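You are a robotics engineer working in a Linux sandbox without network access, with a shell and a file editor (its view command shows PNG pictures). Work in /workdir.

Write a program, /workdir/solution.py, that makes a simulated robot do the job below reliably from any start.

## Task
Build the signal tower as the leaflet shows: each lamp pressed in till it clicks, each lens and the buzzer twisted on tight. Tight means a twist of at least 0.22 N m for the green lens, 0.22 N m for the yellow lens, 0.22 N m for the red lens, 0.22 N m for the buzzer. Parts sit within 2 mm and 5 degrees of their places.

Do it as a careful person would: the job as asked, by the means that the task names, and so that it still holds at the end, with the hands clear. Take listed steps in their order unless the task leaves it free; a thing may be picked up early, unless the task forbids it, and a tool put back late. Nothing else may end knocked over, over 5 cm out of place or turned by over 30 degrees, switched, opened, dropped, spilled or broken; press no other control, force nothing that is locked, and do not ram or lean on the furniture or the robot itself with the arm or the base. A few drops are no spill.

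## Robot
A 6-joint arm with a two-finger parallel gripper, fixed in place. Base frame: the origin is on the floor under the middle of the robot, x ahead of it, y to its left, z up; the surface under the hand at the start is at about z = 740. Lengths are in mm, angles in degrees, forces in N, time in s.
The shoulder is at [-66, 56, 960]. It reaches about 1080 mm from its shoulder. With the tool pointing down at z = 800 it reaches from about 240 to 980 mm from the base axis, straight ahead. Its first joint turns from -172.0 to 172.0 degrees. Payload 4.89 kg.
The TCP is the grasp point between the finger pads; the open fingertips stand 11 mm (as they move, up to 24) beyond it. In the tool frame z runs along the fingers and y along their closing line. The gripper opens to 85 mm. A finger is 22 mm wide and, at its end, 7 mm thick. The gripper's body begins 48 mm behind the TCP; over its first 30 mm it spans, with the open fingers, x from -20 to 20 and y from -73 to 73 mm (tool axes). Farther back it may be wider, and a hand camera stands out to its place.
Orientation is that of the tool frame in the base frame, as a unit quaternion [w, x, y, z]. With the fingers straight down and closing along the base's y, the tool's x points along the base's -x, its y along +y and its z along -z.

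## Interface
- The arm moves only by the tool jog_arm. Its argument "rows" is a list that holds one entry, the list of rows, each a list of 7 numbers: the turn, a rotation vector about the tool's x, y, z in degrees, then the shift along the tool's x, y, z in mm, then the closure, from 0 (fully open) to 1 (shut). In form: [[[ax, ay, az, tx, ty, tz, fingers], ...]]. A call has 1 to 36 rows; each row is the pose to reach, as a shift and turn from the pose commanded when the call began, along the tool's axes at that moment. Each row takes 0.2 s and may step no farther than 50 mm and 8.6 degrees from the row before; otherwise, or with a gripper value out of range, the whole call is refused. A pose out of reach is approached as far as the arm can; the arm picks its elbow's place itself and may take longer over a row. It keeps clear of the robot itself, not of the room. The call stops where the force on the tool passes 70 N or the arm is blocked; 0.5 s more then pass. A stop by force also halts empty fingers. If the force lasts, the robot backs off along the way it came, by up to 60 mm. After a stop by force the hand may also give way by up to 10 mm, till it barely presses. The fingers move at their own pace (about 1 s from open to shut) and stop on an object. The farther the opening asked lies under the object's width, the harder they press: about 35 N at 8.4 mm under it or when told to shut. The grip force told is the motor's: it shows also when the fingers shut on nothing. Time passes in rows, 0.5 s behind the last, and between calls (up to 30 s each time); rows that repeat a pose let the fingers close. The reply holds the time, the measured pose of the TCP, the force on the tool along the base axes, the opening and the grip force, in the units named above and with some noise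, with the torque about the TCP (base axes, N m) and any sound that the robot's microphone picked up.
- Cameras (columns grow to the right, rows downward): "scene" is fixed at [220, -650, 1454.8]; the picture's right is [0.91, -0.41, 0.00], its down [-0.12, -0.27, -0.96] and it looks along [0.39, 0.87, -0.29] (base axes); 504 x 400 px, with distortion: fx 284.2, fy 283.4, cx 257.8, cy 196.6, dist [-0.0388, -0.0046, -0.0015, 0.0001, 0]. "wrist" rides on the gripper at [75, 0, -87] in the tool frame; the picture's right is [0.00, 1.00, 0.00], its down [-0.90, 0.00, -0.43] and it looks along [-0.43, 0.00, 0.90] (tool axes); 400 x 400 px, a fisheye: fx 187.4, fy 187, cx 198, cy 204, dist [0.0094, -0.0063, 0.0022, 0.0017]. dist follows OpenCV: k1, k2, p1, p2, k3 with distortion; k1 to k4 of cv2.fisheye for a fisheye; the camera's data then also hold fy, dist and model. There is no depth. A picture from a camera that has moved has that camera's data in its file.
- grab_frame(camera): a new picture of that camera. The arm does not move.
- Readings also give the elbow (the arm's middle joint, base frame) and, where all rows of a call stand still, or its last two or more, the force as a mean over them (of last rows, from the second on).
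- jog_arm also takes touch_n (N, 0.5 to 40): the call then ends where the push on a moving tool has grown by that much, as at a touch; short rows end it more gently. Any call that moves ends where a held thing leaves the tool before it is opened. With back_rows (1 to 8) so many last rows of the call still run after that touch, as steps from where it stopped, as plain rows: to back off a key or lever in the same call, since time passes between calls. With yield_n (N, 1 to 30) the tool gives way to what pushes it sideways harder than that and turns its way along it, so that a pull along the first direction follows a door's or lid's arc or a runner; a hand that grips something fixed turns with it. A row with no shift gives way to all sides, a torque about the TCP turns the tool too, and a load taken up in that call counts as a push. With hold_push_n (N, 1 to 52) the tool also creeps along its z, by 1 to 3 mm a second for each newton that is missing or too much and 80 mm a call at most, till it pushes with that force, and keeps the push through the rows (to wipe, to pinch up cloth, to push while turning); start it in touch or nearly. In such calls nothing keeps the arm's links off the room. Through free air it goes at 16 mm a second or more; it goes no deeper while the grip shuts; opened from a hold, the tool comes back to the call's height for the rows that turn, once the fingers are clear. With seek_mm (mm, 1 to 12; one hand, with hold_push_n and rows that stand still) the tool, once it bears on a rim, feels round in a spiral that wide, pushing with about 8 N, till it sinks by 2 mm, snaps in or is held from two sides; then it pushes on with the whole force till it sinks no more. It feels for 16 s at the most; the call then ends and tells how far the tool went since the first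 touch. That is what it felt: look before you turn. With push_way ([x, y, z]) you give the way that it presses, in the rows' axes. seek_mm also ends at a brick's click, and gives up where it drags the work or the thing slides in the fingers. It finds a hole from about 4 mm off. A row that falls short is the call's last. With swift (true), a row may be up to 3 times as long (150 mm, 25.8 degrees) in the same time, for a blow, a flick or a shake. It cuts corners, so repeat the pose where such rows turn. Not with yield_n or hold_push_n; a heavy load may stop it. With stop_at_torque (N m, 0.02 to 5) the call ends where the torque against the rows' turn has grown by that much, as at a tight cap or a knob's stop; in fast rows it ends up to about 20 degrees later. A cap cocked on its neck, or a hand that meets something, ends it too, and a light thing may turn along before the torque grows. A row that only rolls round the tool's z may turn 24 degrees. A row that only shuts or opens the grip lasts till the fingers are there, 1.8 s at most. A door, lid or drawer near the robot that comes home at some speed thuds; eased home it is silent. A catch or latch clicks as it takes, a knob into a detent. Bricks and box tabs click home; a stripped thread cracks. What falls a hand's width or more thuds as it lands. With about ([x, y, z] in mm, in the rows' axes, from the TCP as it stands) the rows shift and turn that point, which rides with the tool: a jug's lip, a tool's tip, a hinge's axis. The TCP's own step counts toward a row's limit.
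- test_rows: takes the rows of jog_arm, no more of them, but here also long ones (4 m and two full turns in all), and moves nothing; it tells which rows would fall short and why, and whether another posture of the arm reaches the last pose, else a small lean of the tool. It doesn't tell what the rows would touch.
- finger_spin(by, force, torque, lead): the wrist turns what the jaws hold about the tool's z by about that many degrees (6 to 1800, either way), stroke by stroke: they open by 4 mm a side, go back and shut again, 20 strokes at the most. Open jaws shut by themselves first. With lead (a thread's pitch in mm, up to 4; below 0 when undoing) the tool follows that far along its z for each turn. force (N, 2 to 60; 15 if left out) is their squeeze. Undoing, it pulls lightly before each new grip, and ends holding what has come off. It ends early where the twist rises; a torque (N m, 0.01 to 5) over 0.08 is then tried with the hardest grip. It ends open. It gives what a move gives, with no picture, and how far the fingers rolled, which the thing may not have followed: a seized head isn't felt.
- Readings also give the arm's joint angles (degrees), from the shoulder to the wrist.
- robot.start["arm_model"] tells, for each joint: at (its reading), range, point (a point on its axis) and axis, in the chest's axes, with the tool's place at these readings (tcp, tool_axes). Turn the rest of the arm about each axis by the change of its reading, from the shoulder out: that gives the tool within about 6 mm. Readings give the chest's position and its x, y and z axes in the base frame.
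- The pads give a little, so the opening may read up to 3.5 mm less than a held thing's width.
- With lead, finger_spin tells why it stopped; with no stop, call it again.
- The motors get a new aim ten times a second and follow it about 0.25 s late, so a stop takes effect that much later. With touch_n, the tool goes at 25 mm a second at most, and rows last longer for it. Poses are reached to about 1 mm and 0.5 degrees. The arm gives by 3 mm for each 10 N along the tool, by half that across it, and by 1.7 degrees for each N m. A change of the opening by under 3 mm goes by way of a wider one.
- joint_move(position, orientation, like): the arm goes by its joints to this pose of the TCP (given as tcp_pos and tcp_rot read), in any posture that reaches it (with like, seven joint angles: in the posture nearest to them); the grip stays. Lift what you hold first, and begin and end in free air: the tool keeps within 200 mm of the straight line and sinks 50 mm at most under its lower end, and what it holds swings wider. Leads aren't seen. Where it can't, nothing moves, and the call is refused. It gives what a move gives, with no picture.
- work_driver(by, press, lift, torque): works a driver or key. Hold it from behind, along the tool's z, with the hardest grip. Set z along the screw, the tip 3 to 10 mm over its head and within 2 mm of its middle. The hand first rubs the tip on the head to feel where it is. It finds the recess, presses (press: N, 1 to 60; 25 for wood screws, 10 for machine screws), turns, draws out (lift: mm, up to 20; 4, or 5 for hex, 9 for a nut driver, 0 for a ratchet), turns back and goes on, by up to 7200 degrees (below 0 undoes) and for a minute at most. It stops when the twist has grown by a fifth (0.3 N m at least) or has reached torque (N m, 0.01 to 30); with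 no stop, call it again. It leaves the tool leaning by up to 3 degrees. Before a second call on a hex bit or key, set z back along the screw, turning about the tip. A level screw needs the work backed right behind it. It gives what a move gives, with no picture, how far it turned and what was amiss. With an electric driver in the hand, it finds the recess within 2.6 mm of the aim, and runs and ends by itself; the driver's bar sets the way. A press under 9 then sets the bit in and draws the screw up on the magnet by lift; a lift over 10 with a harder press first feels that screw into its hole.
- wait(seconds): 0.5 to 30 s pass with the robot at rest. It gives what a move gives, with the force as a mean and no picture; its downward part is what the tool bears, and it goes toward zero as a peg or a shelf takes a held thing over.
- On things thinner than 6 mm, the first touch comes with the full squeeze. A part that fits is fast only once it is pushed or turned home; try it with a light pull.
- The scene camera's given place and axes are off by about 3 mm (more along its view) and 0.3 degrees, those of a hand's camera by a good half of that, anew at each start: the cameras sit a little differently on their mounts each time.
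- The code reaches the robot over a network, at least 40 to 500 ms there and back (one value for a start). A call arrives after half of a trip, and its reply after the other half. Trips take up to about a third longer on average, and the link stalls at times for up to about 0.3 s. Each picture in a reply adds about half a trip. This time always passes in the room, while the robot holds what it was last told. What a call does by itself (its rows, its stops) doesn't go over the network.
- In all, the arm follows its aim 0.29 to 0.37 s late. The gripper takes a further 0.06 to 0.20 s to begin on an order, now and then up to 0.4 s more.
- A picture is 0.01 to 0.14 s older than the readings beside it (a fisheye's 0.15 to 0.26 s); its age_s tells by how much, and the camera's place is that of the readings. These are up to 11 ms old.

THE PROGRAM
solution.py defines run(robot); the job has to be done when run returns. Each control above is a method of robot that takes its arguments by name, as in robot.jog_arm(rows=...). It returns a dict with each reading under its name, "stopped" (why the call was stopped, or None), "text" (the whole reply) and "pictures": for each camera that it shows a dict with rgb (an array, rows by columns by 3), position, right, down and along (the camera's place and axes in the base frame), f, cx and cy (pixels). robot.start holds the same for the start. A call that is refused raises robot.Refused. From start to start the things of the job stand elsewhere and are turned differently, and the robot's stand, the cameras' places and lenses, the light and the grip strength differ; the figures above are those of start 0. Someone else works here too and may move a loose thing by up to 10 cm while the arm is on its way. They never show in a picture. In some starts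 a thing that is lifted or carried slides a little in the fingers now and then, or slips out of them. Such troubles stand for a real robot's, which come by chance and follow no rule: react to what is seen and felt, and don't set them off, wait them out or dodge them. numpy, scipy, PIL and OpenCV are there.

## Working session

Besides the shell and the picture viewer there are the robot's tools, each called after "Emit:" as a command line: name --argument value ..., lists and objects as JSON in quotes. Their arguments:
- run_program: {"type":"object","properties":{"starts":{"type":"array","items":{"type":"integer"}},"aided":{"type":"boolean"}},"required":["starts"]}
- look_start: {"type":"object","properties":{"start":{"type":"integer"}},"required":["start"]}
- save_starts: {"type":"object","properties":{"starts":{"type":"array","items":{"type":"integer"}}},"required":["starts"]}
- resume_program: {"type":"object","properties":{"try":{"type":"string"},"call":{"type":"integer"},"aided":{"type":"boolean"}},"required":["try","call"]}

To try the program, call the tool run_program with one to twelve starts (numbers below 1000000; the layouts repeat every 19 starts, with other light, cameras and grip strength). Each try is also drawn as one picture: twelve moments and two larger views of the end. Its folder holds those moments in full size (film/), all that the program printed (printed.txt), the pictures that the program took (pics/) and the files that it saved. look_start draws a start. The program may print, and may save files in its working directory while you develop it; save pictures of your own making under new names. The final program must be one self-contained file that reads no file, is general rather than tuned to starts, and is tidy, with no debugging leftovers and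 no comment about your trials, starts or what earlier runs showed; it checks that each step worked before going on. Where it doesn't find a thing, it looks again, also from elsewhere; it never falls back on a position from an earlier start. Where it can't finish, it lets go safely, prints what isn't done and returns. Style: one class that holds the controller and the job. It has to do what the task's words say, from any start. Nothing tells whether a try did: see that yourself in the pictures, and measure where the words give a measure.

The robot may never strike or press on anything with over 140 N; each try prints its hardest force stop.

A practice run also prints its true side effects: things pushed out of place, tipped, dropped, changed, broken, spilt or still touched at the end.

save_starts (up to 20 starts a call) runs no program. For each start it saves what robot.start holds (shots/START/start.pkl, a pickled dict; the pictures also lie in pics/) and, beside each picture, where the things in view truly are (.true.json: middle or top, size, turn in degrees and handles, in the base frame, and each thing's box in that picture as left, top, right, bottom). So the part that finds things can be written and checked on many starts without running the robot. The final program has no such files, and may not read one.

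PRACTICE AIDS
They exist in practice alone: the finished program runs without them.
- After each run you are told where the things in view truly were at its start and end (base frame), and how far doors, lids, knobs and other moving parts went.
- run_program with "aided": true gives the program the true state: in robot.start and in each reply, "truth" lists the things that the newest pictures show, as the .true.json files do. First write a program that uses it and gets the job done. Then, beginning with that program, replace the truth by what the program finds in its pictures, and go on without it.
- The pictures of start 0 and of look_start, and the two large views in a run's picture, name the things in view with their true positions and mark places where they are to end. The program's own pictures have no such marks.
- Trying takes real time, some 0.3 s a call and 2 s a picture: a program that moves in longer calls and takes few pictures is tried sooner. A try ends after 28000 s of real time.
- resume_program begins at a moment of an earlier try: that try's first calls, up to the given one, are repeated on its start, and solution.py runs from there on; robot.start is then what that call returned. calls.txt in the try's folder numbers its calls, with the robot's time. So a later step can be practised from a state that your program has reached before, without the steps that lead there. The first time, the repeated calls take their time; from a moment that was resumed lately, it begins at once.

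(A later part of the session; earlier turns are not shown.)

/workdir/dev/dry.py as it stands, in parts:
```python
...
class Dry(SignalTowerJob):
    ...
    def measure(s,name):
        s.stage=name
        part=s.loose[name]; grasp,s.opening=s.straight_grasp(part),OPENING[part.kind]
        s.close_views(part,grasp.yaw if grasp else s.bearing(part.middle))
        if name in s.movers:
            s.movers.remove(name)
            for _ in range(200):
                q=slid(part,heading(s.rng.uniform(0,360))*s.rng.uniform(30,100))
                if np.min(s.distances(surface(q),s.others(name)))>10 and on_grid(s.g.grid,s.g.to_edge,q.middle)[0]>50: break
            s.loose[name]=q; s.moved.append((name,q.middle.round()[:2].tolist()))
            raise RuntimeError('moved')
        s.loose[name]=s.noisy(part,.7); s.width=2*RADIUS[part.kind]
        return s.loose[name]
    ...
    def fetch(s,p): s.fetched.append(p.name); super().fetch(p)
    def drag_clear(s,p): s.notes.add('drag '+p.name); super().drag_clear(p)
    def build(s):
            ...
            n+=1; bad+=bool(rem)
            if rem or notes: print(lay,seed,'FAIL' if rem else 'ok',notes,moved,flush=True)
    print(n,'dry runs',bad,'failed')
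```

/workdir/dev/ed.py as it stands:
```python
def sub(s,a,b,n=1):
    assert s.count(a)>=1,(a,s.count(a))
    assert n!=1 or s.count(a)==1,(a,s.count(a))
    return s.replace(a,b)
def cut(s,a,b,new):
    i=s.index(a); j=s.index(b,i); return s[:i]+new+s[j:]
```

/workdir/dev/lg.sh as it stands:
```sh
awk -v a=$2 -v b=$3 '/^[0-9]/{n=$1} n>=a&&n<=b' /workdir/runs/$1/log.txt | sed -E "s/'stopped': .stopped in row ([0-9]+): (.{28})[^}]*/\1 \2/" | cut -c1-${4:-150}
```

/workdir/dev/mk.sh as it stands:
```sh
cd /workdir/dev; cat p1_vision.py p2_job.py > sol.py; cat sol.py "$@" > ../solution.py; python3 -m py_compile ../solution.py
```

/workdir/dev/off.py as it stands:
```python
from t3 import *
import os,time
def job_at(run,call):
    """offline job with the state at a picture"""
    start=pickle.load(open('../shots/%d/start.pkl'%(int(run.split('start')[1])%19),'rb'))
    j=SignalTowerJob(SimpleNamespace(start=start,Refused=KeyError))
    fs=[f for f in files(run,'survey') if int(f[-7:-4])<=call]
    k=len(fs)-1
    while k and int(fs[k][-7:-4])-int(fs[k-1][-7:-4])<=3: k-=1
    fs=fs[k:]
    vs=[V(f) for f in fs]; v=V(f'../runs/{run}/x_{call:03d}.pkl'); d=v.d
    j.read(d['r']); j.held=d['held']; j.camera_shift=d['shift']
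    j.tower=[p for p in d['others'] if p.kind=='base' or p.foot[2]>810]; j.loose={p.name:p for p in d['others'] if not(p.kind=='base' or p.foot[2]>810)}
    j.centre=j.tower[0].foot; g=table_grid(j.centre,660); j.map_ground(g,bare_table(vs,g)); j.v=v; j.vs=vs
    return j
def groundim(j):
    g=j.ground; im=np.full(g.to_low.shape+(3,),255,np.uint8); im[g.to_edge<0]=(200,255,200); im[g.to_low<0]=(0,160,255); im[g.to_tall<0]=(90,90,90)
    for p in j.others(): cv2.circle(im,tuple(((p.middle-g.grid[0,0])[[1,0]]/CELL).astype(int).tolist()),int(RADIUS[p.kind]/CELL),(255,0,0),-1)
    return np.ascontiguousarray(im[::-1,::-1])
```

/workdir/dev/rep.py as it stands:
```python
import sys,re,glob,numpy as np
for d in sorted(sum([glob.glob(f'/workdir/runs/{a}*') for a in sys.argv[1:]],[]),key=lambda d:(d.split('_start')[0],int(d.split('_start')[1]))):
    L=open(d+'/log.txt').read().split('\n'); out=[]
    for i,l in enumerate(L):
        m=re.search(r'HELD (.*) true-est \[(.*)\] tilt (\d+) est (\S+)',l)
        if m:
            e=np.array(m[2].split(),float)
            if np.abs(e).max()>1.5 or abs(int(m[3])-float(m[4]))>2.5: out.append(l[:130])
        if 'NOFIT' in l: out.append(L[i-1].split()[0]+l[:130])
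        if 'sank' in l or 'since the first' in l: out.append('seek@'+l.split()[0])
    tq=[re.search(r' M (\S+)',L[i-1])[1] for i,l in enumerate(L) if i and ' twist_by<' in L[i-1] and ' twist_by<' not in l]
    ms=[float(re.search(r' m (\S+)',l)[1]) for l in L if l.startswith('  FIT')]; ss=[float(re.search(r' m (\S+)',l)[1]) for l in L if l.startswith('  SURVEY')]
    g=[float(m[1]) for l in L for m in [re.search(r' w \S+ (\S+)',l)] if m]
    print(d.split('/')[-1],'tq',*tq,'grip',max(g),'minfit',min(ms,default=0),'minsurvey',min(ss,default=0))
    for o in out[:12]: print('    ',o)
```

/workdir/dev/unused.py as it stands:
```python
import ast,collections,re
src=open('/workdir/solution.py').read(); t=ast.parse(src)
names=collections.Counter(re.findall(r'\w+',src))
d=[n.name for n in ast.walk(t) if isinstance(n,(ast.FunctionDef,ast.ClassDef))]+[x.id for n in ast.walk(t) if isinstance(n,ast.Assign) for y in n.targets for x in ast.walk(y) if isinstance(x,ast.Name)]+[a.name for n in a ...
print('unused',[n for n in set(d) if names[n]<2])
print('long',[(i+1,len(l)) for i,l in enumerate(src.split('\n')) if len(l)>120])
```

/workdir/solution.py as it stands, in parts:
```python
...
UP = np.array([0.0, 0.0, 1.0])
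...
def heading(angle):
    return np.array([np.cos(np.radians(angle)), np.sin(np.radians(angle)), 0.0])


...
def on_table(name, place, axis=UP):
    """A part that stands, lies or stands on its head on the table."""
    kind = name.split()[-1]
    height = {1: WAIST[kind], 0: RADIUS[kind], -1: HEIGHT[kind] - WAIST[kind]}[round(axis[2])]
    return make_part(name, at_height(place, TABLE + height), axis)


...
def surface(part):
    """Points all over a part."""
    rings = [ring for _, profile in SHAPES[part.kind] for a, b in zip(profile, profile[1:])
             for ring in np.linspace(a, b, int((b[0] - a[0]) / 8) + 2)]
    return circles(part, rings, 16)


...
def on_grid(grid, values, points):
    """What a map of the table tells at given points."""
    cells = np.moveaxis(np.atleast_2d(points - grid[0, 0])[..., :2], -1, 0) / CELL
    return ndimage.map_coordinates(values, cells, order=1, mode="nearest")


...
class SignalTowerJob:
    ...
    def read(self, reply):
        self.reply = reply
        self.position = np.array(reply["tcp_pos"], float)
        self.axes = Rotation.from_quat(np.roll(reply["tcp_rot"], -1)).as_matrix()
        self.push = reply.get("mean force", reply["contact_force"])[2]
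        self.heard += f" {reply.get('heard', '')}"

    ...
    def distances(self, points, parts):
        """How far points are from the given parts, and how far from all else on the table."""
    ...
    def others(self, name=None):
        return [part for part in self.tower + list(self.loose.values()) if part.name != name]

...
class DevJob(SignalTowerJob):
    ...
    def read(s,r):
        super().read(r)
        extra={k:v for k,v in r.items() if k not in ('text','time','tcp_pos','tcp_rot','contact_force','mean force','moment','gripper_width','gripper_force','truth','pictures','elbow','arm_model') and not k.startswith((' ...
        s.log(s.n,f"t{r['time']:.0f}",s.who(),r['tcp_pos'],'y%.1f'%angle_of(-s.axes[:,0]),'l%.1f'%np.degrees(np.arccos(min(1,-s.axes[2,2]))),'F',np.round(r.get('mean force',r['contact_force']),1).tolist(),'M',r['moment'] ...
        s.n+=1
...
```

```bash
cd /workdir/dev; python3 rep.py 042 | cut -c1-400; sh lg.sh 042_start190016 180 222 130
```

```text
042_start190016 tq 0.54 0.38 0.53 0.38 grip 37.4 minfit 0.77 minsurvey 0.83
     seek@192
180 PIC close_views<measure 
  FIT buzzer [445.9 512.6 754. ]  d 0.0 m 0.99 [1.9 0.6 0. ] 0
181 t360 travel<reach_for [444.3, 511.8, 833.6] y53.0 l0.3 F [0.1, -0.1, 0.2] M 0.01 w 68.3 0.0 
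182 PIC reach_for<pick 
  FIT buzzer [445.1 511.7 754. ]  d 1.2 m 0.99 [ 1.1 -0.3  0. ] 0
183 t364 reach_for<pick [446.2, 514.4, 766.6] y53.0 l0.3 F [-0.0, 0.1, 0.2] M 0.03 w 68.3 0.1 
184 t365 settle<reach_for [446.3, 512.3, 767.8] y53.0 l0.3 F [0.1, -0.1, -0.2] M 0.01 w 68.3 0.0 
185 PIC reach_for<pick 
  FIT buzzer [444.9 511.4 754. ]  d 1.5 m 0.97 [ 0.9 -0.6  0. ] 0
186 t368 set_fingers<pick [446.3, 512.3, 767.9] y53.0 l0.3 F [0.0, -0.1, 0.2] M 0.02 w 49.9 36.9 
187 t370 pick<take [445.4, 511.0, 831.9] y53.0 l0.3 F [0.0, -0.1, -0.1] M -0.02 w 49.9 36.2 
188 t375 travel<lower_onto [630.3, 436.1, 1019.9] y57.6 l0.3 F [0.3, 0.1, -0.3] M -0.03 w 49.9 35.9 
189 PIC lower_onto<mount HELD buzzer true-est [ 1.  -0.3  0. ] tilt 0 est 0.2
190 t377 lower_onto<mount [628.7, 435.3, 1006.2] y57.2 l0.2 F [-0.0, -0.4, -0.5] M -0.02 w 49.9 36.2 
191 t380 lower_onto<mount [629.3, 435.2, 990.5] y57.2 l0.3 F [-0.3, 0.4, -0.5] M -0.02 w 49.9 35.8 {15 the force on the tool chang
192 t398 lower_onto<mount [629.0, 436.4, 988.1] y57.4 l0.4 F [-0.4, 0.9, 6.7] M -0.05 w 49.9 36.2 {'the tool went since the first 
193 t400 twist_on<mount [629.1, 436.5, 988.1] y57.4 l0.4 F [-2.2, -4.9, 6.3] M 0.02 w 49.9 36.2 
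194 t402 twist_by<twist_on [629.1, 436.0, 988.0] y43.7 l0.3 F [-3.2, -6.7, 6.9] M 0.01 w 49.9 35.9 
195 t404 twist_by<twist_on [629.1, 436.1, 988.0] y29.4 l0.3 F [-1.8, -5.5, 5.3] M 0.04 w 49.9 36.6 
196 t406 twist_by<twist_on [629.2, 435.9, 987.9] y15.6 l0.3 F [-3.0, -8.3, 5.4] M 0.13 w 49.9 36.6 
197 t408 twist_by<twist_on [629.2, 435.9, 987.9] y15.3 l0.3 F [-3.1, -8.6, 5.4] M 0.1 w 49.9 36.6 
198 t409 twist_by<twist_on [629.2, 435.9, 987.8] y14.5 l0.4 F [-3.1, -8.0, 5.0] M 0.16 w 49.9 36.0 
199 t411 twist_by<twist_on [629.2, 435.9, 987.8] y14.1 l0.3 F [-3.7, -8.8, 7.3] M 0.1 w 49.9 36.9 
200 t412 twist_by<twist_on [629.2, 435.9, 987.8] y13.3 l0.3 F [-3.3, -8.8, 5.1] M 0.16 w 49.9 36.7 
201 t413 twist_by<twist_on [629.2, 435.9, 987.9] y13.0 l0.3 F [-3.6, -8.9, 5.1] M 0.11 w 49.9 36.3 
202 t415 twist_by<twist_on [629.3, 435.9, 987.8] y12.1 l0.4 F [-3.0, -8.8, 5.1] M 0.1 w 49.9 36.0 
203 t416 twist_by<twist_on [629.3, 435.9, 987.8] y11.8 l0.4 F [-3.5, -8.8, 5.4] M 0.14 w 49.9 36.2 
204 t417 twist_by<twist_on [629.3, 435.9, 987.8] y10.9 l0.4 F [-3.6, -8.8, 7.4] M 0.15 w 49.9 36.1 
205 t419 twist_by<twist_on [629.3, 435.9, 987.8] y10.6 l0.5 F [-3.2, -9.0, 7.2] M 0.14 w 49.9 36.4 
206 t420 twist_by<twist_on [629.2, 435.9, 987.8] y9.8 l0.5 F [-0.9, -8.8, 5.2] M 0.19 w 49.9 36.6 
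207 t422 twist_by<twist_on [629.2, 435.9, 987.8] y9.3 l0.5 F [-0.7, -8.7, 5.1] M 0.17 w 49.9 36.5 
208 t423 twist_by<twist_on [629.2, 435.8, 987.8] y8.4 l0.4 F [-0.4, -9.0, 6.7] M 0.17 w 49.9 36.4 
209 t424 twist_by<twist_on [629.3, 435.8, 987.8] y8.1 l0.5 F [-3.4, -8.7, 6.8] M 0.16 w 49.9 36.1 
210 t426 twist_by<twist_on [629.4, 435.8, 987.8] y7.3 l0.6 F [-3.4, -9.0, 5.3] M 0.16 w 49.9 36.9 
211 t427 twist_by<twist_on [629.4, 435.7, 987.8] y6.1 l0.6 F [-3.2, -8.9, 4.9] M 0.19 w 49.9 37.2 
212 t428 twist_by<twist_on [629.3, 435.7, 987.8] y4.5 l0.5 F [-1.1, -8.5, 4.6] M 0.22 w 49.9 36.9 
213 t430 twist_by<twist_on [629.4, 435.7, 987.8] y3.1 l0.6 F [-2.0, -8.8, 6.5] M 0.17 w 49.9 35.9 
214 t431 twist_by<twist_on [629.2, 435.7, 987.8] y1.6 l0.6 F [-1.0, -8.9, 6.9] M 0.18 w 49.9 36.5 
215 t433 twist_by<twist_on [629.2, 435.6, 987.7] y0.1 l0.5 F [-0.6, -9.1, 4.4] M 0.19 w 49.9 36.5 
216 t434 twist_by<twist_on [629.4, 435.6, 987.7] y-1.6 l0.5 F [-3.6, -9.2, 6.8] M 0.2 w 49.9 36.2 
217 t435 twist_by<twist_on [629.5, 435.3, 987.5] y-2.5 l0.5 F [-3.0, -8.9, 6.8] M 0.38 w 49.9 36.4 
218 t438 set_fingers<let_go [629.8, 436.1, 987.5] y-2.5 l0.5 F [-0.1, -0.6, 0.0] M 0.02 w 68.0 0.0 
219 t440 let_go<mount [629.4, 438.1, 1042.3] y-3.4 l0.5 F [0.1, 0.0, 0.6] M 0.01 w 68.0 0.0 
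220 PIC mount 
  FIT buzzer [629.2 434.6 973. ]  d 0.4 m 0.77 [ 1.2 -0.4 -1. ] 0
221 t442 set_fingers<back_off [629.4, 438.1, 1042.3] y-3.4 l0.5 F [0.2, 0.1, 0.0] M 0.02 w 68.0 0.0 
222 t443 back_off<finish [628.2, 438.1, 1087.8] y-3.4 l0.5 F [0.1, 0.0, 0.2] M 0.02 w 68.0 0.1 
```

```bash
cd /workdir/dev; grep -E "BASE|FIT base" ../runs/042_start190016/log.txt | cut -c1-100; grep -E "twist|lower_onto" ../runs/042_start190016/log.txt | head -64 | sed -E "s/'stopped': .stopped in row ([0-9]+): (.{28})[^}]*/\1 \2/; s/twist_by<twist_on/tw/; s/lower_onto<mount/low/" | cut -c1-120; cat rep.py
```

```text
  FIT base [629.6 435.  800. ]  d 2.3 m 1.00
  FIT base [629.1 435.3 800. ]  d 0.6 m 0.99
  FIT base [629. 435. 800.]  d 0.4 m 1.00
  FIT base [629.1 434.5 800. ]  d 0.5 m 1.00
  BASE [629.22 434.96 740.  ] [-0.11 -0.34  0.  ]
44 t102 travel<lower_onto [630.5, 435.5, 887.5] y57.6 l0.1 F [0.2, 0.2, 0.1] M -0.01 w 17.8 36.6 
45 PIC low HELD green lamp true-est [ 0.2  0.2 -0.4] tilt 1 est 0.1
46 t104 low [629.6, 436.8, 876.4] y57.6 l0.1 F [0.1, -0.0, 0.0] M -0.02 w 17.8 36.6 
47 t105 settle<lower_onto [629.4, 435.9, 876.4] y57.6 l0.1 F [-0.2, -0.0, 0.1] M 0.02 w 17.8 37.1 
48 t109 low [628.6, 436.0, 856.6] y57.6 l0.2 F [0.6, 0.1, 0.4] M -0.04 w 17.8 36.7 {17 the force on the tool change}
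63 t138 travel<lower_onto [630.1, 435.4, 932.0] y57.6 l0.1 F [0.2, 0.0, -0.3] M 0.05 w 50.3 35.8 
64 PIC low HELD green lens true-est [ 0.3 -0.1  0.3] tilt 0 est 0.3
65 PIC check_hold<lower_onto HELD green lens true-est [ 0.3 -0.1  0.3] tilt 0 est 0.3
66 t142 low [629.5, 437.1, 877.8] y57.1 l0.3 F [-0.1, -0.2, -0.7] M -0.02 w 50.3 35.5 
67 t143 settle<lower_onto [629.3, 434.3, 877.5] y57.1 l0.3 F [0.2, 0.3, -0.6] M -0.02 w 50.3 36.4 
68 t144 settle<lower_onto [629.3, 434.3, 878.3] y57.1 l0.3 F [0.2, 0.0, -0.2] M -0.04 w 50.3 35.7 
69 t146 settle<lower_onto [629.3, 434.3, 878.2] y57.1 l0.3 F [-0.1, 0.2, -0.2] M 0.0 w 50.3 35.8 
70 t147 settle<lower_onto [629.6, 435.1, 878.4] y57.1 l0.3 F [-0.2, -0.3, -0.5] M -0.01 w 50.3 36.1 
71 t151 low [628.3, 435.3, 859.3] y57.1 l0.2 F [0.4, -0.1, 0.2] M -0.05 w 50.3 35.9 {17 the force on the tool change}
72 t153 twist_on<mount [628.3, 435.3, 859.3] y57.1 l0.2 F [-1.0, -0.4, 5.2] M -0.03 w 50.3 36.2 
73 t155 tw [628.4, 435.2, 859.2] y43.3 l0.2 F [-4.4, -1.0, 6.8] M -0.01 w 50.3 36.1 
74 t157 tw [628.4, 435.2, 859.1] y29.4 l0.3 F [-1.4, -0.9, 6.4] M 0.13 w 50.3 36.0 
75 t159 tw [628.4, 435.1, 858.9] y15.6 l0.3 F [1.8, -0.3, 3.9] M 0.21 w 50.3 36.1 
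76 t161 tw [628.3, 435.1, 858.9] y15.1 l0.4 F [1.6, -0.2, 5.8] M 0.17 w 50.3 36.3 
77 t162 tw [628.3, 435.1, 859.0] y14.3 l0.4 F [2.0, -0.5, 5.8] M 0.19 w 50.3 36.6 
78 t163 tw [628.3, 435.1, 859.0] y13.7 l0.4 F [1.6, -0.3, 6.0] M 0.19 w 50.3 36.3 
79 t165 tw [628.3, 435.2, 859.0] y13.0 l0.5 F [-1.2, -0.6, 6.1] M 0.18 w 50.3 36.0 
80 t166 tw [628.3, 435.2, 859.0] y12.4 l0.5 F [-1.1, -0.5, 6.1] M 0.17 w 50.3 36.5 
81 t168 tw [628.3, 435.2, 859.0] y11.8 l0.6 F [-1.1, -0.4, 6.0] M 0.25 w 50.3 35.4 
82 t169 tw [628.4, 435.2, 859.0] y11.8 l0.4 F [-1.7, -0.9, 5.7] M 0.54 w 50.3 36.0 
94 t195 travel<lower_onto [629.2, 433.7, 935.8] y57.2 l0.3 F [-0.2, 0.2, 0.2] M 0.01 w 18.1 36.2 
95 PIC low HELD yellow lamp true-est [ 1.  -0.1  0. ] tilt 0 est 0.3
96 t196 low [629.3, 435.6, 925.3] y57.2 l0.3 F [-0.0, -0.1, -0.3] M 0.04 w 18.1 37.1 
97 t198 settle<lower_onto [629.3, 435.6, 925.3] y57.2 l0.3 F [-0.2, 0.3, -0.1] M -0.01 w 18.1 36.7 
98 t199 settle<lower_onto [629.1, 433.8, 925.1] y57.2 l0.3 F [-0.0, -0.0, -0.3] M -0.02 w 18.1 36.5 
99 t201 settle<lower_onto [629.0, 434.8, 925.2] y57.2 l0.3 F [-0.1, -0.1, -0.2] M 0.01 w 18.1 37.1 
100 t204 low [628.1, 435.1, 905.5] y57.2 l0.2 F [0.4, 1.0, -0.1] M 0.01 w 18.1 36.3 {16 the force on the tool change}
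112 t228 travel<lower_onto [626.3, 434.5, 982.9] y57.2 l0.1 F [-0.0, 0.2, -0.2] M -0.01 w 50.1 35.3 
113 PIC low HELD yellow lens true-est [0.9 0.  0.1] tilt 0 est 0.2
114 PIC check_hold<lower_onto HELD yellow lens true-est [0.9 0.  0.1] tilt 0 est 0.2
115 t232 low [630.2, 433.9, 927.2] y57.6 l0.4 F [0.3, 0.1, -0.5] M -0.03 w 50.1 35.5 
116 t233 settle<lower_onto [630.2, 435.0, 926.8] y57.6 l0.4 F [0.4, -0.1, -0.9] M -0.02 w 50.1 35.8 
117 t234 settle<lower_onto [628.3, 434.6, 926.6] y57.6 l0.4 F [-0.3, -0.0, -0.4] M 0.02 w 50.1 35.6 
118 t236 settle<lower_onto [628.3, 434.6, 926.5] y57.6 l0.4 F [-0.0, -0.2, -0.5] M 0.01 w 50.1 36.0 
119 t237 settle<lower_onto [629.6, 435.4, 927.4] y57.6 l0.4 F [0.2, 0.0, -0.1] M 0.0 w 50.1 35.6 
120 t241 low [628.3, 435.3, 908.7] y57.7 l0.5 F [-4.2, -0.6, 1.2] M -0.02 w 50.1 35.3 {15 the force on the tool change}
121 t242 twist_on<mount [628.3, 435.2, 908.7] y57.6 l0.6 F [-3.9, 2.8, 4.7] M 0.04 w 50.1 35.9 
122 t244 tw [628.3, 435.4, 908.6] y43.8 l0.4 F [-1.9, 0.0, 4.2] M 0.03 w 50.1 36.0 
123 t247 tw [628.4, 435.3, 908.4] y29.7 l0.4 F [-1.3, 0.1, 3.9] M 0.08 w 50.1 35.7 
124 t249 tw [628.5, 435.1, 908.3] y16.1 l0.4 F [-5.1, -0.6, 6.2] M 0.18 w 50.1 36.0 
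125 t250 tw [628.4, 435.1, 908.3] y15.4 l0.4 F [-5.0, -0.6, 6.8] M 0.18 w 50.1 35.5 
126 t252 tw [628.5, 435.1, 908.3] y14.8 l0.4 F [-5.2, -0.8, 6.4] M 0.18 w 50.1 35.9 
127 t253 tw [628.4, 435.1, 908.3] y14.1 l0.5 F [-4.9, -0.8, 6.8] M 0.17 w 50.1 35.8 
128 t254 tw [628.5, 435.0, 908.3] y13.4 l0.4 F [-4.3, 1.5, 5.9] M 0.23 w 50.1 36.4 
129 t256 tw [628.4, 435.0, 908.3] y12.7 l0.5 F [-4.2, 2.0, 6.0] M 0.2 w 50.1 36.0 
130 t257 tw [628.5, 435.0, 908.3] y12.5 l0.5 F [-4.3, 1.7, 4.1] M 0.38 w 50.1 36.7 
144 t288 travel<lower_onto [630.1, 436.5, 983.8] y57.5 l0.0 F [0.2, -0.3, -0.0] M 0.0 w 18.2 37.0 
145 PIC low HELD red lamp true-est [ 0.7 -0.2 -0.3] tilt 1 est 0.2
146 t290 low [628.8, 434.2, 971.8] y57.5 l0.4 F [-0.2, -0.2, 0.0] M 0.0 w 18.2 36.9 
147 t294 low [628.2, 434.3, 954.1] y57.5 l0.7 F [-0.5, 2.1, -0.4] M 0.02 w 18.2 36.5 {16 the force on the tool change}
159 t320 travel<lower_onto [627.4, 434.8, 1030.0] y57.5 l0.0 F [0.4, 0.2, -0.2] M -0.01 w 49.9 36.0 
160 PIC low HELD red lens true-est [ 1.4 -0.1  0.5] tilt 0 est 0.1
161 PIC check_hold<lower_onto HELD red lens true-est [ 1.4 -0.1  0.5] tilt 0 est 0.1
162 t324 low [629.3, 435.3, 973.8] y57.5 l0.0 F [0.1, -0.2, -0.6] M -0.02 w 49.9 35.5 
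163 t325 settle<lower_onto [629.3, 434.4, 973.9] y57.5 l0.0 F [0.0, -0.0, -0.4] M 0.06 w 49.9 36.0 
164 t329 low [628.6, 435.5, 955.9] y57.5 l0.1 F [-3.0, 1.0, -0.1] M 0.01 w 49.9 35.6 {14 the force on the tool change}
165 t330 twist_on<mount [628.7, 435.5, 955.8] y57.5 l0.1 F [-4.1, -0.0, 5.2] M -0.03 w 49.9 35.5 
166 t332 tw [628.5, 435.5, 955.7] y43.4 l0.0 F [-1.5, -0.1, 6.0] M 0.04 w 49.9 36.1 
167 t335 tw [628.8, 435.4, 955.5] y29.5 l0.1 F [-1.9, 0.2, 3.6] M 0.07 w 49.9 36.7 
import sys,re,glob,numpy as np
for d in sorted(sum([glob.glob(f'/workdir/runs/{a}*') for a in sys.argv[1:]],[]),key=lambda d:(d.split('_start')[0],int(d.split('_start')[1]))):
    L=open(d+'/log.txt').read().split('\n'); out=[]
    for i,l in enumerate(L):
        m=re.search(r'HELD (.*) true-est \[(.*)\] tilt (\d+) est (\S+)',l)
        if m:
            e=np.array(m[2].split(),float)
            if np.abs(e).max()>1.5 or abs(int(m[3])-float(m[4]))>2.5: out.append(l[:130])
        if 'NOFIT' in l: out.append(L[i-1].split()[0]+l[:130])
        if 'sank' in l or 'since the first' in l: out.append('seek@'+l.split()[0])
    tq=[re.search(r' M (\S+)',L[i-1])[1] for i,l in enumerate(L) if i and ' twist_by<' in L[i-1] and ' twist_by<' not in l]
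    ms=[float(re.search(r' m (\S+)',l)[1]) for l in L if l.startswith('  FIT')]; ss=[float(re.search(r' m (\S+)',l)[1]) for l in L if l.startswith('  SURVEY')]
    g=[float(m[1]) for l in L for m in [re.search(r' w \S+ (\S+)',l)] if m]
    print(d.split('/')[-1],'tq',*tq,'grip',max(g),'minfit',min(ms,default=0),'minsurvey',min(ss,default=0))
    for o in out[:12]: print('    ',o)
```

```bash
cd /workdir/dev; sleep 570; cut -c1-330 dry2.txt
```

```text
9 20 ok {'drag green lamp'} [('green lamp', [819.0, 743.0]), ('red lamp', [504.0, 598.0]), ('red lens', [679.0, 436.0])]
12 21 FAIL {'buzzer: there is no way to grasp the buzzer in fetch>drag_clear>drag_clear', 'drag buzzer'} [('green lamp', [501.0, 510.0]), ('green lens', [658.0, 712.0]), ('buzzer', [413.0, 834.0])]
12 25 FAIL {'buzzer: there is no way to grasp the buzzer in fetch>drag_clear>drag_clear', 'drag buzzer'} [('yellow lamp', [256.0, 572.0]), ('yellow lens', [265.0, 627.0]), ('buzzer', [386.0, 842.0])]
13 25 FAIL {'green lamp: there is no way to grasp the green lamp in fetch>drag_clear>drag_clear', 'drag green lamp'} [('green lamp', [738.0, 826.0])]
12 27 FAIL {'drag red lens', 'red lens: there is no way to grasp the red lens in fetch>drag_clear>drag_clear'} [('red lens', [560.0, 943.0])]
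13 34 FAIL {'green lamp: there is no way to grasp the green lamp in fetch>drag_clear>drag_clear', 'drag green lamp'} [('green lamp', [763.0, 864.0])]
9 37 ok {'drag green lamp'} [('green lamp', [751.0, 645.0]), ('yellow lamp', [568.0, 561.0]), ('red lamp', [419.0, 656.0])]
1 38 FAIL {'drag yellow lens', 'yellow lens: there is no way to grasp the yellow lens in fetch>drag_clear>drag_clear'} [('yellow lens', [774.0, 815.0])]
```

```bash
cd /workdir/dev; sleep 575; cut -c1-330 dry2.txt
```

```text
9 20 ok {'drag green lamp'} [('green lamp', [819.0, 743.0]), ('red lamp', [504.0, 598.0]), ('red lens', [679.0, 436.0])]
12 21 FAIL {'buzzer: there is no way to grasp the buzzer in fetch>drag_clear>drag_clear', 'drag buzzer'} [('green lamp', [501.0, 510.0]), ('green lens', [658.0, 712.0]), ('buzzer', [413.0, 834.0])]
12 25 FAIL {'buzzer: there is no way to grasp the buzzer in fetch>drag_clear>drag_clear', 'drag buzzer'} [('yellow lamp', [256.0, 572.0]), ('yellow lens', [265.0, 627.0]), ('buzzer', [386.0, 842.0])]
13 25 FAIL {'green lamp: there is no way to grasp the green lamp in fetch>drag_clear>drag_clear', 'drag green lamp'} [('green lamp', [738.0, 826.0])]
12 27 FAIL {'drag red lens', 'red lens: there is no way to grasp the red lens in fetch>drag_clear>drag_clear'} [('red lens', [560.0, 943.0])]
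13 34 FAIL {'green lamp: there is no way to grasp the green lamp in fetch>drag_clear>drag_clear', 'drag green lamp'} [('green lamp', [763.0, 864.0])]
9 37 ok {'drag green lamp'} [('green lamp', [751.0, 645.0]), ('yellow lamp', [568.0, 561.0]), ('red lamp', [419.0, 656.0])]
1 38 FAIL {'drag yellow lens', 'yellow lens: there is no way to grasp the yellow lens in fetch>drag_clear>drag_clear'} [('yellow lens', [774.0, 815.0])]
1 39 ok {'drag yellow lamp'} [('yellow lamp', [744.0, 568.0]), ('red lamp', [390.0, 492.0]), ('buzzer', [579.0, 583.0])]
12 43 ok {'drag buzzer'} [('yellow lens', [264.0, 664.0]), ('red lamp', [504.0, 693.0]), ('buzzer', [343.0, 810.0])]
13 43 ok {'green lamp: there is no way to grasp the green lamp in fetch>drag_clear>drag_clear', 'drag green lamp'} [('green lamp', [662.0, 892.0]), ('yellow lamp', [514.0, 571.0]), ('red lamp', [697.0, 663.0])]
1 44 FAIL {'drag yellow lens', 'yellow lens: there is no way to grasp the yellow lens in fetch>drag_clear>drag_clear'} [('yellow lamp', [817.0, 676.0]), ('yellow lens', [750.0, 814.0])]
12 45 FAIL {'buzzer: there is no way to grasp the buzzer in fetch>drag_clear>drag_clear', 'drag buzzer'} [('red lens', [475.0, 870.0]), ('yellow lamp', [368.0, 533.0]), ('buzzer', [381.0, 829.0])]
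```

```bash
cd /workdir/dev; sleep 575
```

```text
(no output)
```

```bash
cd /workdir/dev; for i in $(seq 57); do pgrep -f dry.py >/dev/null || break; sleep 10; done; cut -c1-330 dry2.txt
```

```text
9 20 ok {'drag green lamp'} [('green lamp', [819.0, 743.0]), ('red lamp', [504.0, 598.0]), ('red lens', [679.0, 436.0])]
12 21 FAIL {'buzzer: there is no way to grasp the buzzer in fetch>drag_clear>drag_clear', 'drag buzzer'} [('green lamp', [501.0, 510.0]), ('green lens', [658.0, 712.0]), ('buzzer', [413.0, 834.0])]
12 25 FAIL {'buzzer: there is no way to grasp the buzzer in fetch>drag_clear>drag_clear', 'drag buzzer'} [('yellow lamp', [256.0, 572.0]), ('yellow lens', [265.0, 627.0]), ('buzzer', [386.0, 842.0])]
13 25 FAIL {'green lamp: there is no way to grasp the green lamp in fetch>drag_clear>drag_clear', 'drag green lamp'} [('green lamp', [738.0, 826.0])]
12 27 FAIL {'drag red lens', 'red lens: there is no way to grasp the red lens in fetch>drag_clear>drag_clear'} [('red lens', [560.0, 943.0])]
13 34 FAIL {'green lamp: there is no way to grasp the green lamp in fetch>drag_clear>drag_clear', 'drag green lamp'} [('green lamp', [763.0, 864.0])]
9 37 ok {'drag green lamp'} [('green lamp', [751.0, 645.0]), ('yellow lamp', [568.0, 561.0]), ('red lamp', [419.0, 656.0])]
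1 38 FAIL {'drag yellow lens', 'yellow lens: there is no way to grasp the yellow lens in fetch>drag_clear>drag_clear'} [('yellow lens', [774.0, 815.0])]
1 39 ok {'drag yellow lamp'} [('yellow lamp', [744.0, 568.0]), ('red lamp', [390.0, 492.0]), ('buzzer', [579.0, 583.0])]
12 43 ok {'drag buzzer'} [('yellow lens', [264.0, 664.0]), ('red lamp', [504.0, 693.0]), ('buzzer', [343.0, 810.0])]
13 43 ok {'green lamp: there is no way to grasp the green lamp in fetch>drag_clear>drag_clear', 'drag green lamp'} [('green lamp', [662.0, 892.0]), ('yellow lamp', [514.0, 571.0]), ('red lamp', [697.0, 663.0])]
1 44 FAIL {'drag yellow lens', 'yellow lens: there is no way to grasp the yellow lens in fetch>drag_clear>drag_clear'} [('yellow lamp', [817.0, 676.0]), ('yellow lens', [750.0, 814.0])]
12 45 FAIL {'buzzer: there is no way to grasp the buzzer in fetch>drag_clear>drag_clear', 'drag buzzer'} [('red lens', [475.0, 870.0]), ('yellow lamp', [368.0, 533.0]), ('buzzer', [381.0, 829.0])]
5 47 ok {'drag green lamp'} [('green lamp', [709.0, 473.0]), ('red lens', [819.0, 431.0]), ('buzzer', [457.0, 535.0])]
12 48 FAIL {'buzzer: there is no way to grasp the buzzer in fetch>drag_clear>drag_clear', 'drag buzzer'} [('red lens', [432.0, 828.0]), ('yellow lens', [236.0, 665.0]), ('buzzer', [394.0, 848.0])]
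1 50 ok {'drag yellow lens', 'yellow lens: there is no way to grasp the yellow lens in fetch>drag_clear>drag_clear'} [('yellow lens', [730.0, 831.0]), ('red lamp', [509.0, 569.0]), ('red lens', [778.0, 589.0])]
13 50 FAIL {'green lamp: there is no way to grasp the green lamp in fetch>drag_clear>drag_clear', 'drag green lamp'} [('green lamp', [731.0, 839.0])]
1 54 ok {'drag yellow lens', 'yellow lens: there is no way to grasp the yellow lens in fetch>drag_clear>drag_clear'} [('yellow lens', [781.0, 792.0]), ('green lamp', [397.0, 705.0]), ('buzzer', [565.0, 520.0])]
13 54 FAIL {'green lamp: there is no way to grasp the green lamp in fetch>drag_clear>drag_clear', 'drag green lamp'} [('green lamp', [725.0, 843.0])]
16 54 ok {'drag green lamp'} [('green lamp', [523.0, 357.0]), ('yellow lamp', [627.0, 275.0]), ('yellow lens', [508.0, 260.0])]
12 58 FAIL {'buzzer: there is no way to grasp the buzzer in fetch>drag_clear>drag_clear', 'drag buzzer'} [('red lens', [593.0, 832.0]), ('green lamp', [465.0, 623.0]), ('buzzer', [383.0, 847.0])]
779 dry runs 12 failed
```

```bash
cd /workdir/dev; python3 - <<'EOF'
from ed import *
s=open('dry.py').read()
s=sub(s,"""                if np.min(s.distances(surface(q),s.others(name)))>10""","""                if os.environ.get('FALL'):
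                    t=s.rng.uniform(0,1); q=on_table(name,t*part.middle+(1-t)*s.centre+s.rng.normal(0,60,3),-UP if part.kind!='lamp' and s.rng.random()<.25 else heading(s.rng.uniform(0,360)))
                    if np.min(s.distances(surface(q),s.others(name)))>0 and on_grid(s.g.grid,s.g.to_edge,q.middle)[0]>30: break
                elif np.min(s.distances(surface(q),s.others(name)))>10""")
s=sub(s,"q.middle.round()[:2].tolist())","q.middle.round()[:2].tolist(),q.axis.round(1).tolist())")
s=sub(s,"def drag_clear(s,p): s.notes.add('drag '+p.name); super().drag_clear(p)","")
s=sub(s,"notes,moved,flush","notes,moved[-1:],flush")
open('dry.py','w').write(s)
EOF
export OMP_NUM_THREADS=1 OPENBLAS_NUM_THREADS=1; FALL=1 nohup python3 dry.py 100 112 2 > dry3.txt 2>&1 &
sh mk.sh; python3 unused.py; cp ../solution.py final_v5.py
```

```text
unused ['__init__']
long []
```

Emit:
run_program --starts '[380000,380001,380002,380003,380004,380005,380006,380007,380008,380009]'

```text
start 380000: the program ran to its end; ended at 395 s after 187 calls; force stops 0; side effects: none; picture: runs/043_start380000/film.png
truly, at the start (base frame, mm): green lamp middle [470.0, 698.0, 758.0], turned 17.0 degrees; green lens middle [316.0, 723.0, 769.0], turned -56.0 degrees; yellow lamp middle [223.0, 730.0, 758.0], turned 48.0 degrees; yellow lens middle [466.0, 578.0, 769.0], turned 26.0 degrees; red lamp middle [62.0, 589.0, 758.0], turned 120.0 degrees; red lens middle [294.0, 532.0, 769.0], turned 154.0 degrees; buzzer middle [459.0, 450.0, 754.0], turned -50.0 degrees
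truly, at the end (base frame, mm): green lens middle [365.0, 678.0, 844.0], turned -126.0 degrees; yellow lens middle [365.0, 678.0, 892.0], turned -2.0 degrees; red lens middle [365.0, 678.0, 941.0], turned 125.0 degrees; buzzer middle [365.0, 678.0, 974.0], turned -57.0 degrees; signal tower leaflet middle [297.0, 883.0, 873.0], turned -3.0 degrees
The signal tower is built.

start 380001: the program ran to its end; ended at 467 s after 225 calls; force stops 0; side effects: none; picture: runs/043_start380001/film.png
truly, at the start (base frame, mm): green lamp middle [431.0, 742.0, 758.0], turned -123.0 degrees; green lens middle [680.0, 449.0, 769.0], turned 108.0 degrees; yellow lamp middle [794.0, 631.0, 758.0], turned -102.0 degrees; yellow lens middle [687.0, 802.0, 769.0], turned 95.0 degrees; red lamp middle [480.0, 534.0, 758.0], turned -30.0 degrees; red lens middle [767.0, 513.0, 769.0], turned 50.0 degrees; buzzer middle [587.0, 504.0, 754.0], turned 98.0 degrees
truly, at the end (base frame, mm): green lens middle [678.0, 535.0, 844.0], turned 78.0 degrees; yellow lens middle [678.0, 535.0, 892.0], turned 58.0 degrees; red lens middle [678.0, 535.0, 941.0], turned 40.0 degrees; buzzer middle [678.0, 535.0, 974.0], turned 58.0 degrees; signal tower leaflet middle [936.0, 535.0, 873.0], turned -90.0 degrees
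Setback: the buzzer isn't where it should be.
The signal tower is built.

start 380002: the program ran to its end; ended at 375 s after 184 calls; force stops 0; side effects: none; picture: runs/043_start380002/film.png
truly, at the start (base frame, mm): green lamp middle [454.0, 428.0, 758.0], turned 39.0 degrees; green lens middle [627.0, 289.0, 769.0], turned 161.0 degrees; yellow lamp middle [603.0, 211.0, 758.0], turned -106.0 degrees; yellow lens middle [630.0, 474.0, 769.0], turned 76.0 degrees; red lamp middle [630.0, 645.0, 758.0], turned -157.0 degrees; red lens middle [507.0, 352.0, 769.0], turned 179.0 degrees; buzzer middle [517.0, 435.0, 754.0], turned 6.0 degrees; baffle nut middle [618.0, -175.0, 831.0], turned -90.0 degrees; filter bowl middle [618.0, -175.0, 826.0], turned -90.0 degrees; bowl guard middle [618.0, -175.0, 814.0], turned -90.0 degrees; dirty element middle [558.0, -55.0, 754.0], turned 90.0 degrees; air filter leaflet middle [887.0, -175.0, 873.0], turned -90.0 degrees
truly, at the end (base frame, mm): green lens middle [628.0, 385.0, 844.0], turned 124.0 degrees; yellow lens middle [628.0, 385.0, 892.0], turned -45.0 degrees; red lens middle [628.0, 385.0, 941.0], turned 150.0 degrees; buzzer middle [628.0, 385.0, 974.0], turned -26.0 degrees; signal tower leaflet middle [811.0, 457.0, 873.0], turned -95.0 degrees
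The signal tower is built.

start 380003: the program ran to its end; ended at 460 s after 221 calls; force stops 0; side effects: none; picture: runs/043_start380003/film.png
truly, at the start (base frame, mm): green lamp middle [408.0, 487.0, 758.0], turned -141.0 degrees; green lens middle [481.0, 460.0, 769.0], turned -50.0 degrees; yellow lamp middle [188.0, 694.0, 758.0], turned 79.0 degrees; yellow lens middle [316.0, 481.0, 769.0], turned -65.0 degrees; red lamp middle [440.0, 565.0, 758.0], turned 98.0 degrees; red lens middle [358.0, 713.0, 769.0], turned 105.0 degrees; buzzer middle [587.0, 683.0, 754.0], turned 58.0 degrees
truly, at the end (base frame, mm): green lens middle [415.0, 628.0, 844.0], turned -62.0 degrees; yellow lens middle [415.0, 628.0, 892.0], turned -91.0 degrees; red lens middle [415.0, 628.0, 941.0], turned 64.0 degrees; buzzer middle [415.0, 628.0, 974.0], turned 41.0 degrees; signal tower leaflet middle [344.0, 868.0, 873.0], turned -1.0 degrees
The signal tower is built.

start 380004: the program ran to its end; ended at 494 s after 226 calls; force stops 0; side effects: none; picture: runs/043_start380004/film.png
truly, at the start (base frame, mm): green lamp middle [517.0, 474.0, 758.0], turned -34.0 degrees; green lens middle [634.0, 270.0, 769.0], turned -3.0 degrees; yellow lamp middle [708.0, 562.0, 758.0], turned 69.0 degrees; yellow lens middle [372.0, 665.0, 769.0], turned -172.0 degrees; red lamp middle [653.0, 735.0, 758.0], turned 70.0 degrees; red lens middle [592.0, 419.0, 769.0], turned 9.0 degrees; buzzer middle [658.0, 642.0, 754.0], turned 156.0 degrees; dirty element middle [558.0, 95.0, 754.0], turned 90.0 degrees; signal tower leaflet middle [851.0, 481.0, 873.0], turned -90.0 degrees
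truly, at the end (base frame, mm): green lens middle [628.0, 535.0, 844.0], turned -10.0 degrees; yellow lens middle [628.0, 535.0, 892.0], turned 126.0 degrees; red lens middle [628.0, 535.0, 941.0], turned -11.0 degrees; buzzer middle [628.0, 535.0, 974.0], turned 113.0 degrees; signal tower leaflet middle [851.0, 481.0, 873.0], turned -90.0 degrees
The signal tower is built.

start 380005: the program ran to its end; ended at 495 s after 213 calls; force stops 0; side effects: none; picture: runs/043_start380005/film.png
truly, at the start (base frame, mm): green lamp middle [666.0, 477.0, 758.0], turned 168.0 degrees; green lens middle [691.0, 306.0, 769.0], turned -170.0 degrees; yellow lamp middle [519.0, 640.0, 758.0], turned -178.0 degrees; yellow lens middle [582.0, 762.0, 769.0], turned -85.0 degrees; red lamp middle [788.0, 628.0, 758.0], turned 46.0 degrees; red lens middle [751.0, 459.0, 769.0], turned 106.0 degrees; buzzer middle [527.0, 526.0, 754.0], turned 151.0 degrees; dirty element middle [658.0, 95.0, 754.0], turned 90.0 degrees
truly, at the end (base frame, mm): green lens middle [728.0, 535.0, 844.0], turned 178.0 degrees; yellow lens middle [728.0, 535.0, 892.0], turned -98.0 degrees; red lens middle [728.0, 535.0, 941.0], turned 56.0 degrees; buzzer middle [728.0, 535.0, 974.0], turned 117.0 degrees; signal tower leaflet middle [980.0, 548.0, 873.0], turned -90.0 degrees
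The signal tower is built.

start 380006: the program ran to its end; ended at 396 s after 184 calls; force stops 0; side effects: none; picture: runs/043_start380006/film.png
truly, at the start (base frame, mm): green lamp middle [508.0, 607.0, 758.0], turned -135.0 degrees; green lens middle [615.0, 317.0, 769.0], turned 137.0 degrees; yellow lamp middle [541.0, 423.0, 758.0], turned 146.0 degrees; yellow lens middle [416.0, 574.0, 769.0], turned -58.0 degrees; red lamp middle [508.0, 504.0, 758.0], turned 101.0 degrees; red lens middle [653.0, 577.0, 769.0], turned -168.0 degrees; buzzer middle [404.0, 322.0, 754.0], turned -8.0 degrees
truly, at the end (base frame, mm): green lens middle [628.0, 435.0, 844.0], turned 120.0 degrees; yellow lens middle [628.0, 435.0, 892.0], turned -104.0 degrees; red lens middle [628.0, 435.0, 941.0], turned 161.0 degrees; buzzer middle [628.0, 435.0, 974.0], turned -38.0 degrees; signal tower leaflet middle [820.0, 554.0, 873.0], turned -87.0 degrees
The signal tower is built.

start 380007: the program ran to its end; ended at 413 s after 195 calls; force stops 0; side effects: none; picture: runs/043_start380007/film.png
truly, at the start (base frame, mm): green lamp middle [734.0, 495.0, 758.0], turned -28.0 degrees; green lens middle [673.0, 210.0, 769.0], turned 176.0 degrees; yellow lamp middle [613.0, 352.0, 758.0], turned -7.0 degrees; yellow lens middle [555.0, 317.0, 769.0], turned 80.0 degrees; red lamp middle [781.0, 411.0, 758.0], turned -178.0 degrees; red lens middle [497.0, 552.0, 769.0], turned 2.0 degrees; buzzer middle [744.0, 189.0, 754.0], turned -90.0 degrees; baffle nut middle [668.0, -175.0, 831.0], turned -90.0 degrees; filter bowl middle [668.0, -175.0, 826.0], turned -90.0 degrees; bowl guard middle [668.0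, -175.0, 814.0], turned -90.0 degrees; dirty element middle [608.0, -55.0, 754.0], turned 90.0 degrees; air filter leaflet middle [937.0, -175.0, 873.0], turned -90.0 degrees
truly, at the end (base frame, mm): green lens middle [678.0, 385.0, 844.0], turned 124.0 degrees; yellow lens middle [678.0, 385.0, 892.0], turned 58.0 degrees; red lens middle [678.0, 385.0, 941.0], turned -43.0 degrees; buzzer middle [678.0, 385.0, 974.0], turned -99.0 degrees; signal tower leaflet middle [924.0, 389.0, 873.0], turned -90.0 degrees
Setback: the green lens isn't where it should be.
The signal tower is built.

start 380008: the program ran to its end; ended at 393 s after 200 calls; force stops 0; side effects: none; picture: runs/043_start380008/film.png
truly, at the start (base frame, mm): green lamp middle [500.0, 493.0, 758.0], turned 10.0 degrees; green lens middle [270.0, 542.0, 769.0], turned -114.0 degrees; yellow lamp middle [186.0, 691.0, 758.0], turned 97.0 degrees; yellow lens middle [345.0, 700.0, 769.0], turned 62.0 degrees; red lamp middle [371.0, 459.0, 758.0], turned 138.0 degrees; red lens middle [350.0, 317.0, 769.0], turned 82.0 degrees; buzzer middle [615.0, 292.0, 754.0], turned -96.0 degrees; dirty element middle [716.0, 214.0, 754.0], turned 135.0 degrees; filter bowl middle [844.0, 172.0, 826.0], turned -45.0 degrees
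truly, at the end (base frame, mm): green lens middle [455.0, 575.0, 844.0], turned -164.0 degrees; yellow lens middle [455.0, 575.0, 892.0], turned 25.0 degrees; red lens middle [455.0, 575.0, 941.0], turned 51.0 degrees; buzzer middle [455.0, 575.0, 974.0], turned -93.0 degrees; signal tower leaflet middle [670.0, 632.0, 873.0], turned -41.0 degrees
The signal tower is built.

start 380009: the program ran to its end; ended at 467 s after 228 calls; force stops 0; side effects: none; picture: runs/043_start380009/film.png
truly, at the start (base frame, mm): green lamp middle [814.0, 674.0, 758.0], turned 30.0 degrees; green lens middle [739.0, 600.0, 769.0], turned 150.0 degrees; yellow lamp middle [521.0, 581.0, 758.0], turned 56.0 degrees; yellow lens middle [728.0, 728.0, 769.0], turned 91.0 degrees; red lamp middle [468.0, 606.0, 758.0], turned 0.0 degrees; red lens middle [599.0, 460.0, 769.0], turned -63.0 degrees; buzzer middle [755.0, 442.0, 754.0], turned 110.0 degrees
truly, at the end (base frame, mm): green lens middle [678.0, 535.0, 844.0], turned 144.0 degrees; yellow lens middle [678.0, 535.0, 892.0], turned 90.0 degrees; red lens middle [678.0, 535.0, 941.0], turned -88.0 degrees; buzzer middle [678.0, 535.0, 974.0], turned 94.0 degrees; signal tower leaflet middle [937.0, 535.0, 873.0], turned -90.0 degrees
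The signal tower is built.
```

```bash
cd /workdir/dev; for i in $(seq 57); do pgrep -f dry.py >/dev/null || break; sleep 10; done; cut -c1-260 dry3.txt
```

```text
0 101 FAIL {'yellow lamp: there is no way to grasp the yellow lamp in fetch>fetch>drag_clear'} [('yellow lamp', [376.0, 743.0], [0.3, 0.9, 0.0])]
3 104 ok {'red lens: there is no clear way for the hand in fetch>set_down>travel'} [('red lens', [308.0, 649.0], [-0.1, -1.0, 0.0])]
11 104 ok {'yellow lamp: there is no clear way for the hand in fetch>set_down>travel'} [('yellow lamp', [632.0, 457.0], [-0.0, -1.0, 0.0])]
13 104 ok {'green lamp: there is no way to grasp the green lamp in fetch>fetch>drag_clear', "green lamp: the green lamp can't be brought to hand in build>mount>take"} [('red lamp', [659.0, 601.0], [-0.9, 0.5, 0.0])]
3 108 ok {'red lens: there is no clear way for the hand in fetch>set_down>travel', 'green lamp: there is no clear way for the hand in fetch>set_down>travel'} [('red lens', [346.0, 713.0], [-0.0, -0.0, -1.0])]
11 108 FAIL {'yellow lamp: there is no way to grasp the yellow lamp in fetch>fetch>drag_clear'} [('yellow lamp', [714.0, 465.0], [0.2, -1.0, 0.0])]
13 108 FAIL {"green lamp: the green lamp can't be brought to hand in build>mount>take"} [('green lamp', [721.0, 701.0], [-0.7, 0.7, 0.0])]
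2 109 FAIL {'green lens: there is no way to grasp the green lens in fetch>fetch>drag_clear'} [('green lens', [681.0, 444.0], [0.8, 0.6, 0.0])]
13 110 FAIL {'yellow lamp: there is no way to grasp the yellow lamp in fetch>fetch>drag_clear'} [('yellow lamp', [615.0, 542.0], [-0.8, 0.7, 0.0])]
14 110 ok {'buzzer: there is no clear way for the hand in fetch>set_down>travel'} [('buzzer', [674.0, -459.0], [-0.0, -0.0, -1.0])]
1 111 FAIL {'yellow lens: there is no way to grasp the yellow lens in fetch>fetch>drag_clear'} [('yellow lens', [808.0, 724.0], [-0.7, 0.8, 0.0])]
6 111 ok {"yellow lamp: the yellow lamp can't be brought to hand in build>mount>take"} [('yellow lens', [556.0, 465.0], [-0.2, -1.0, 0.0])]
228 dry runs 6 failed
```

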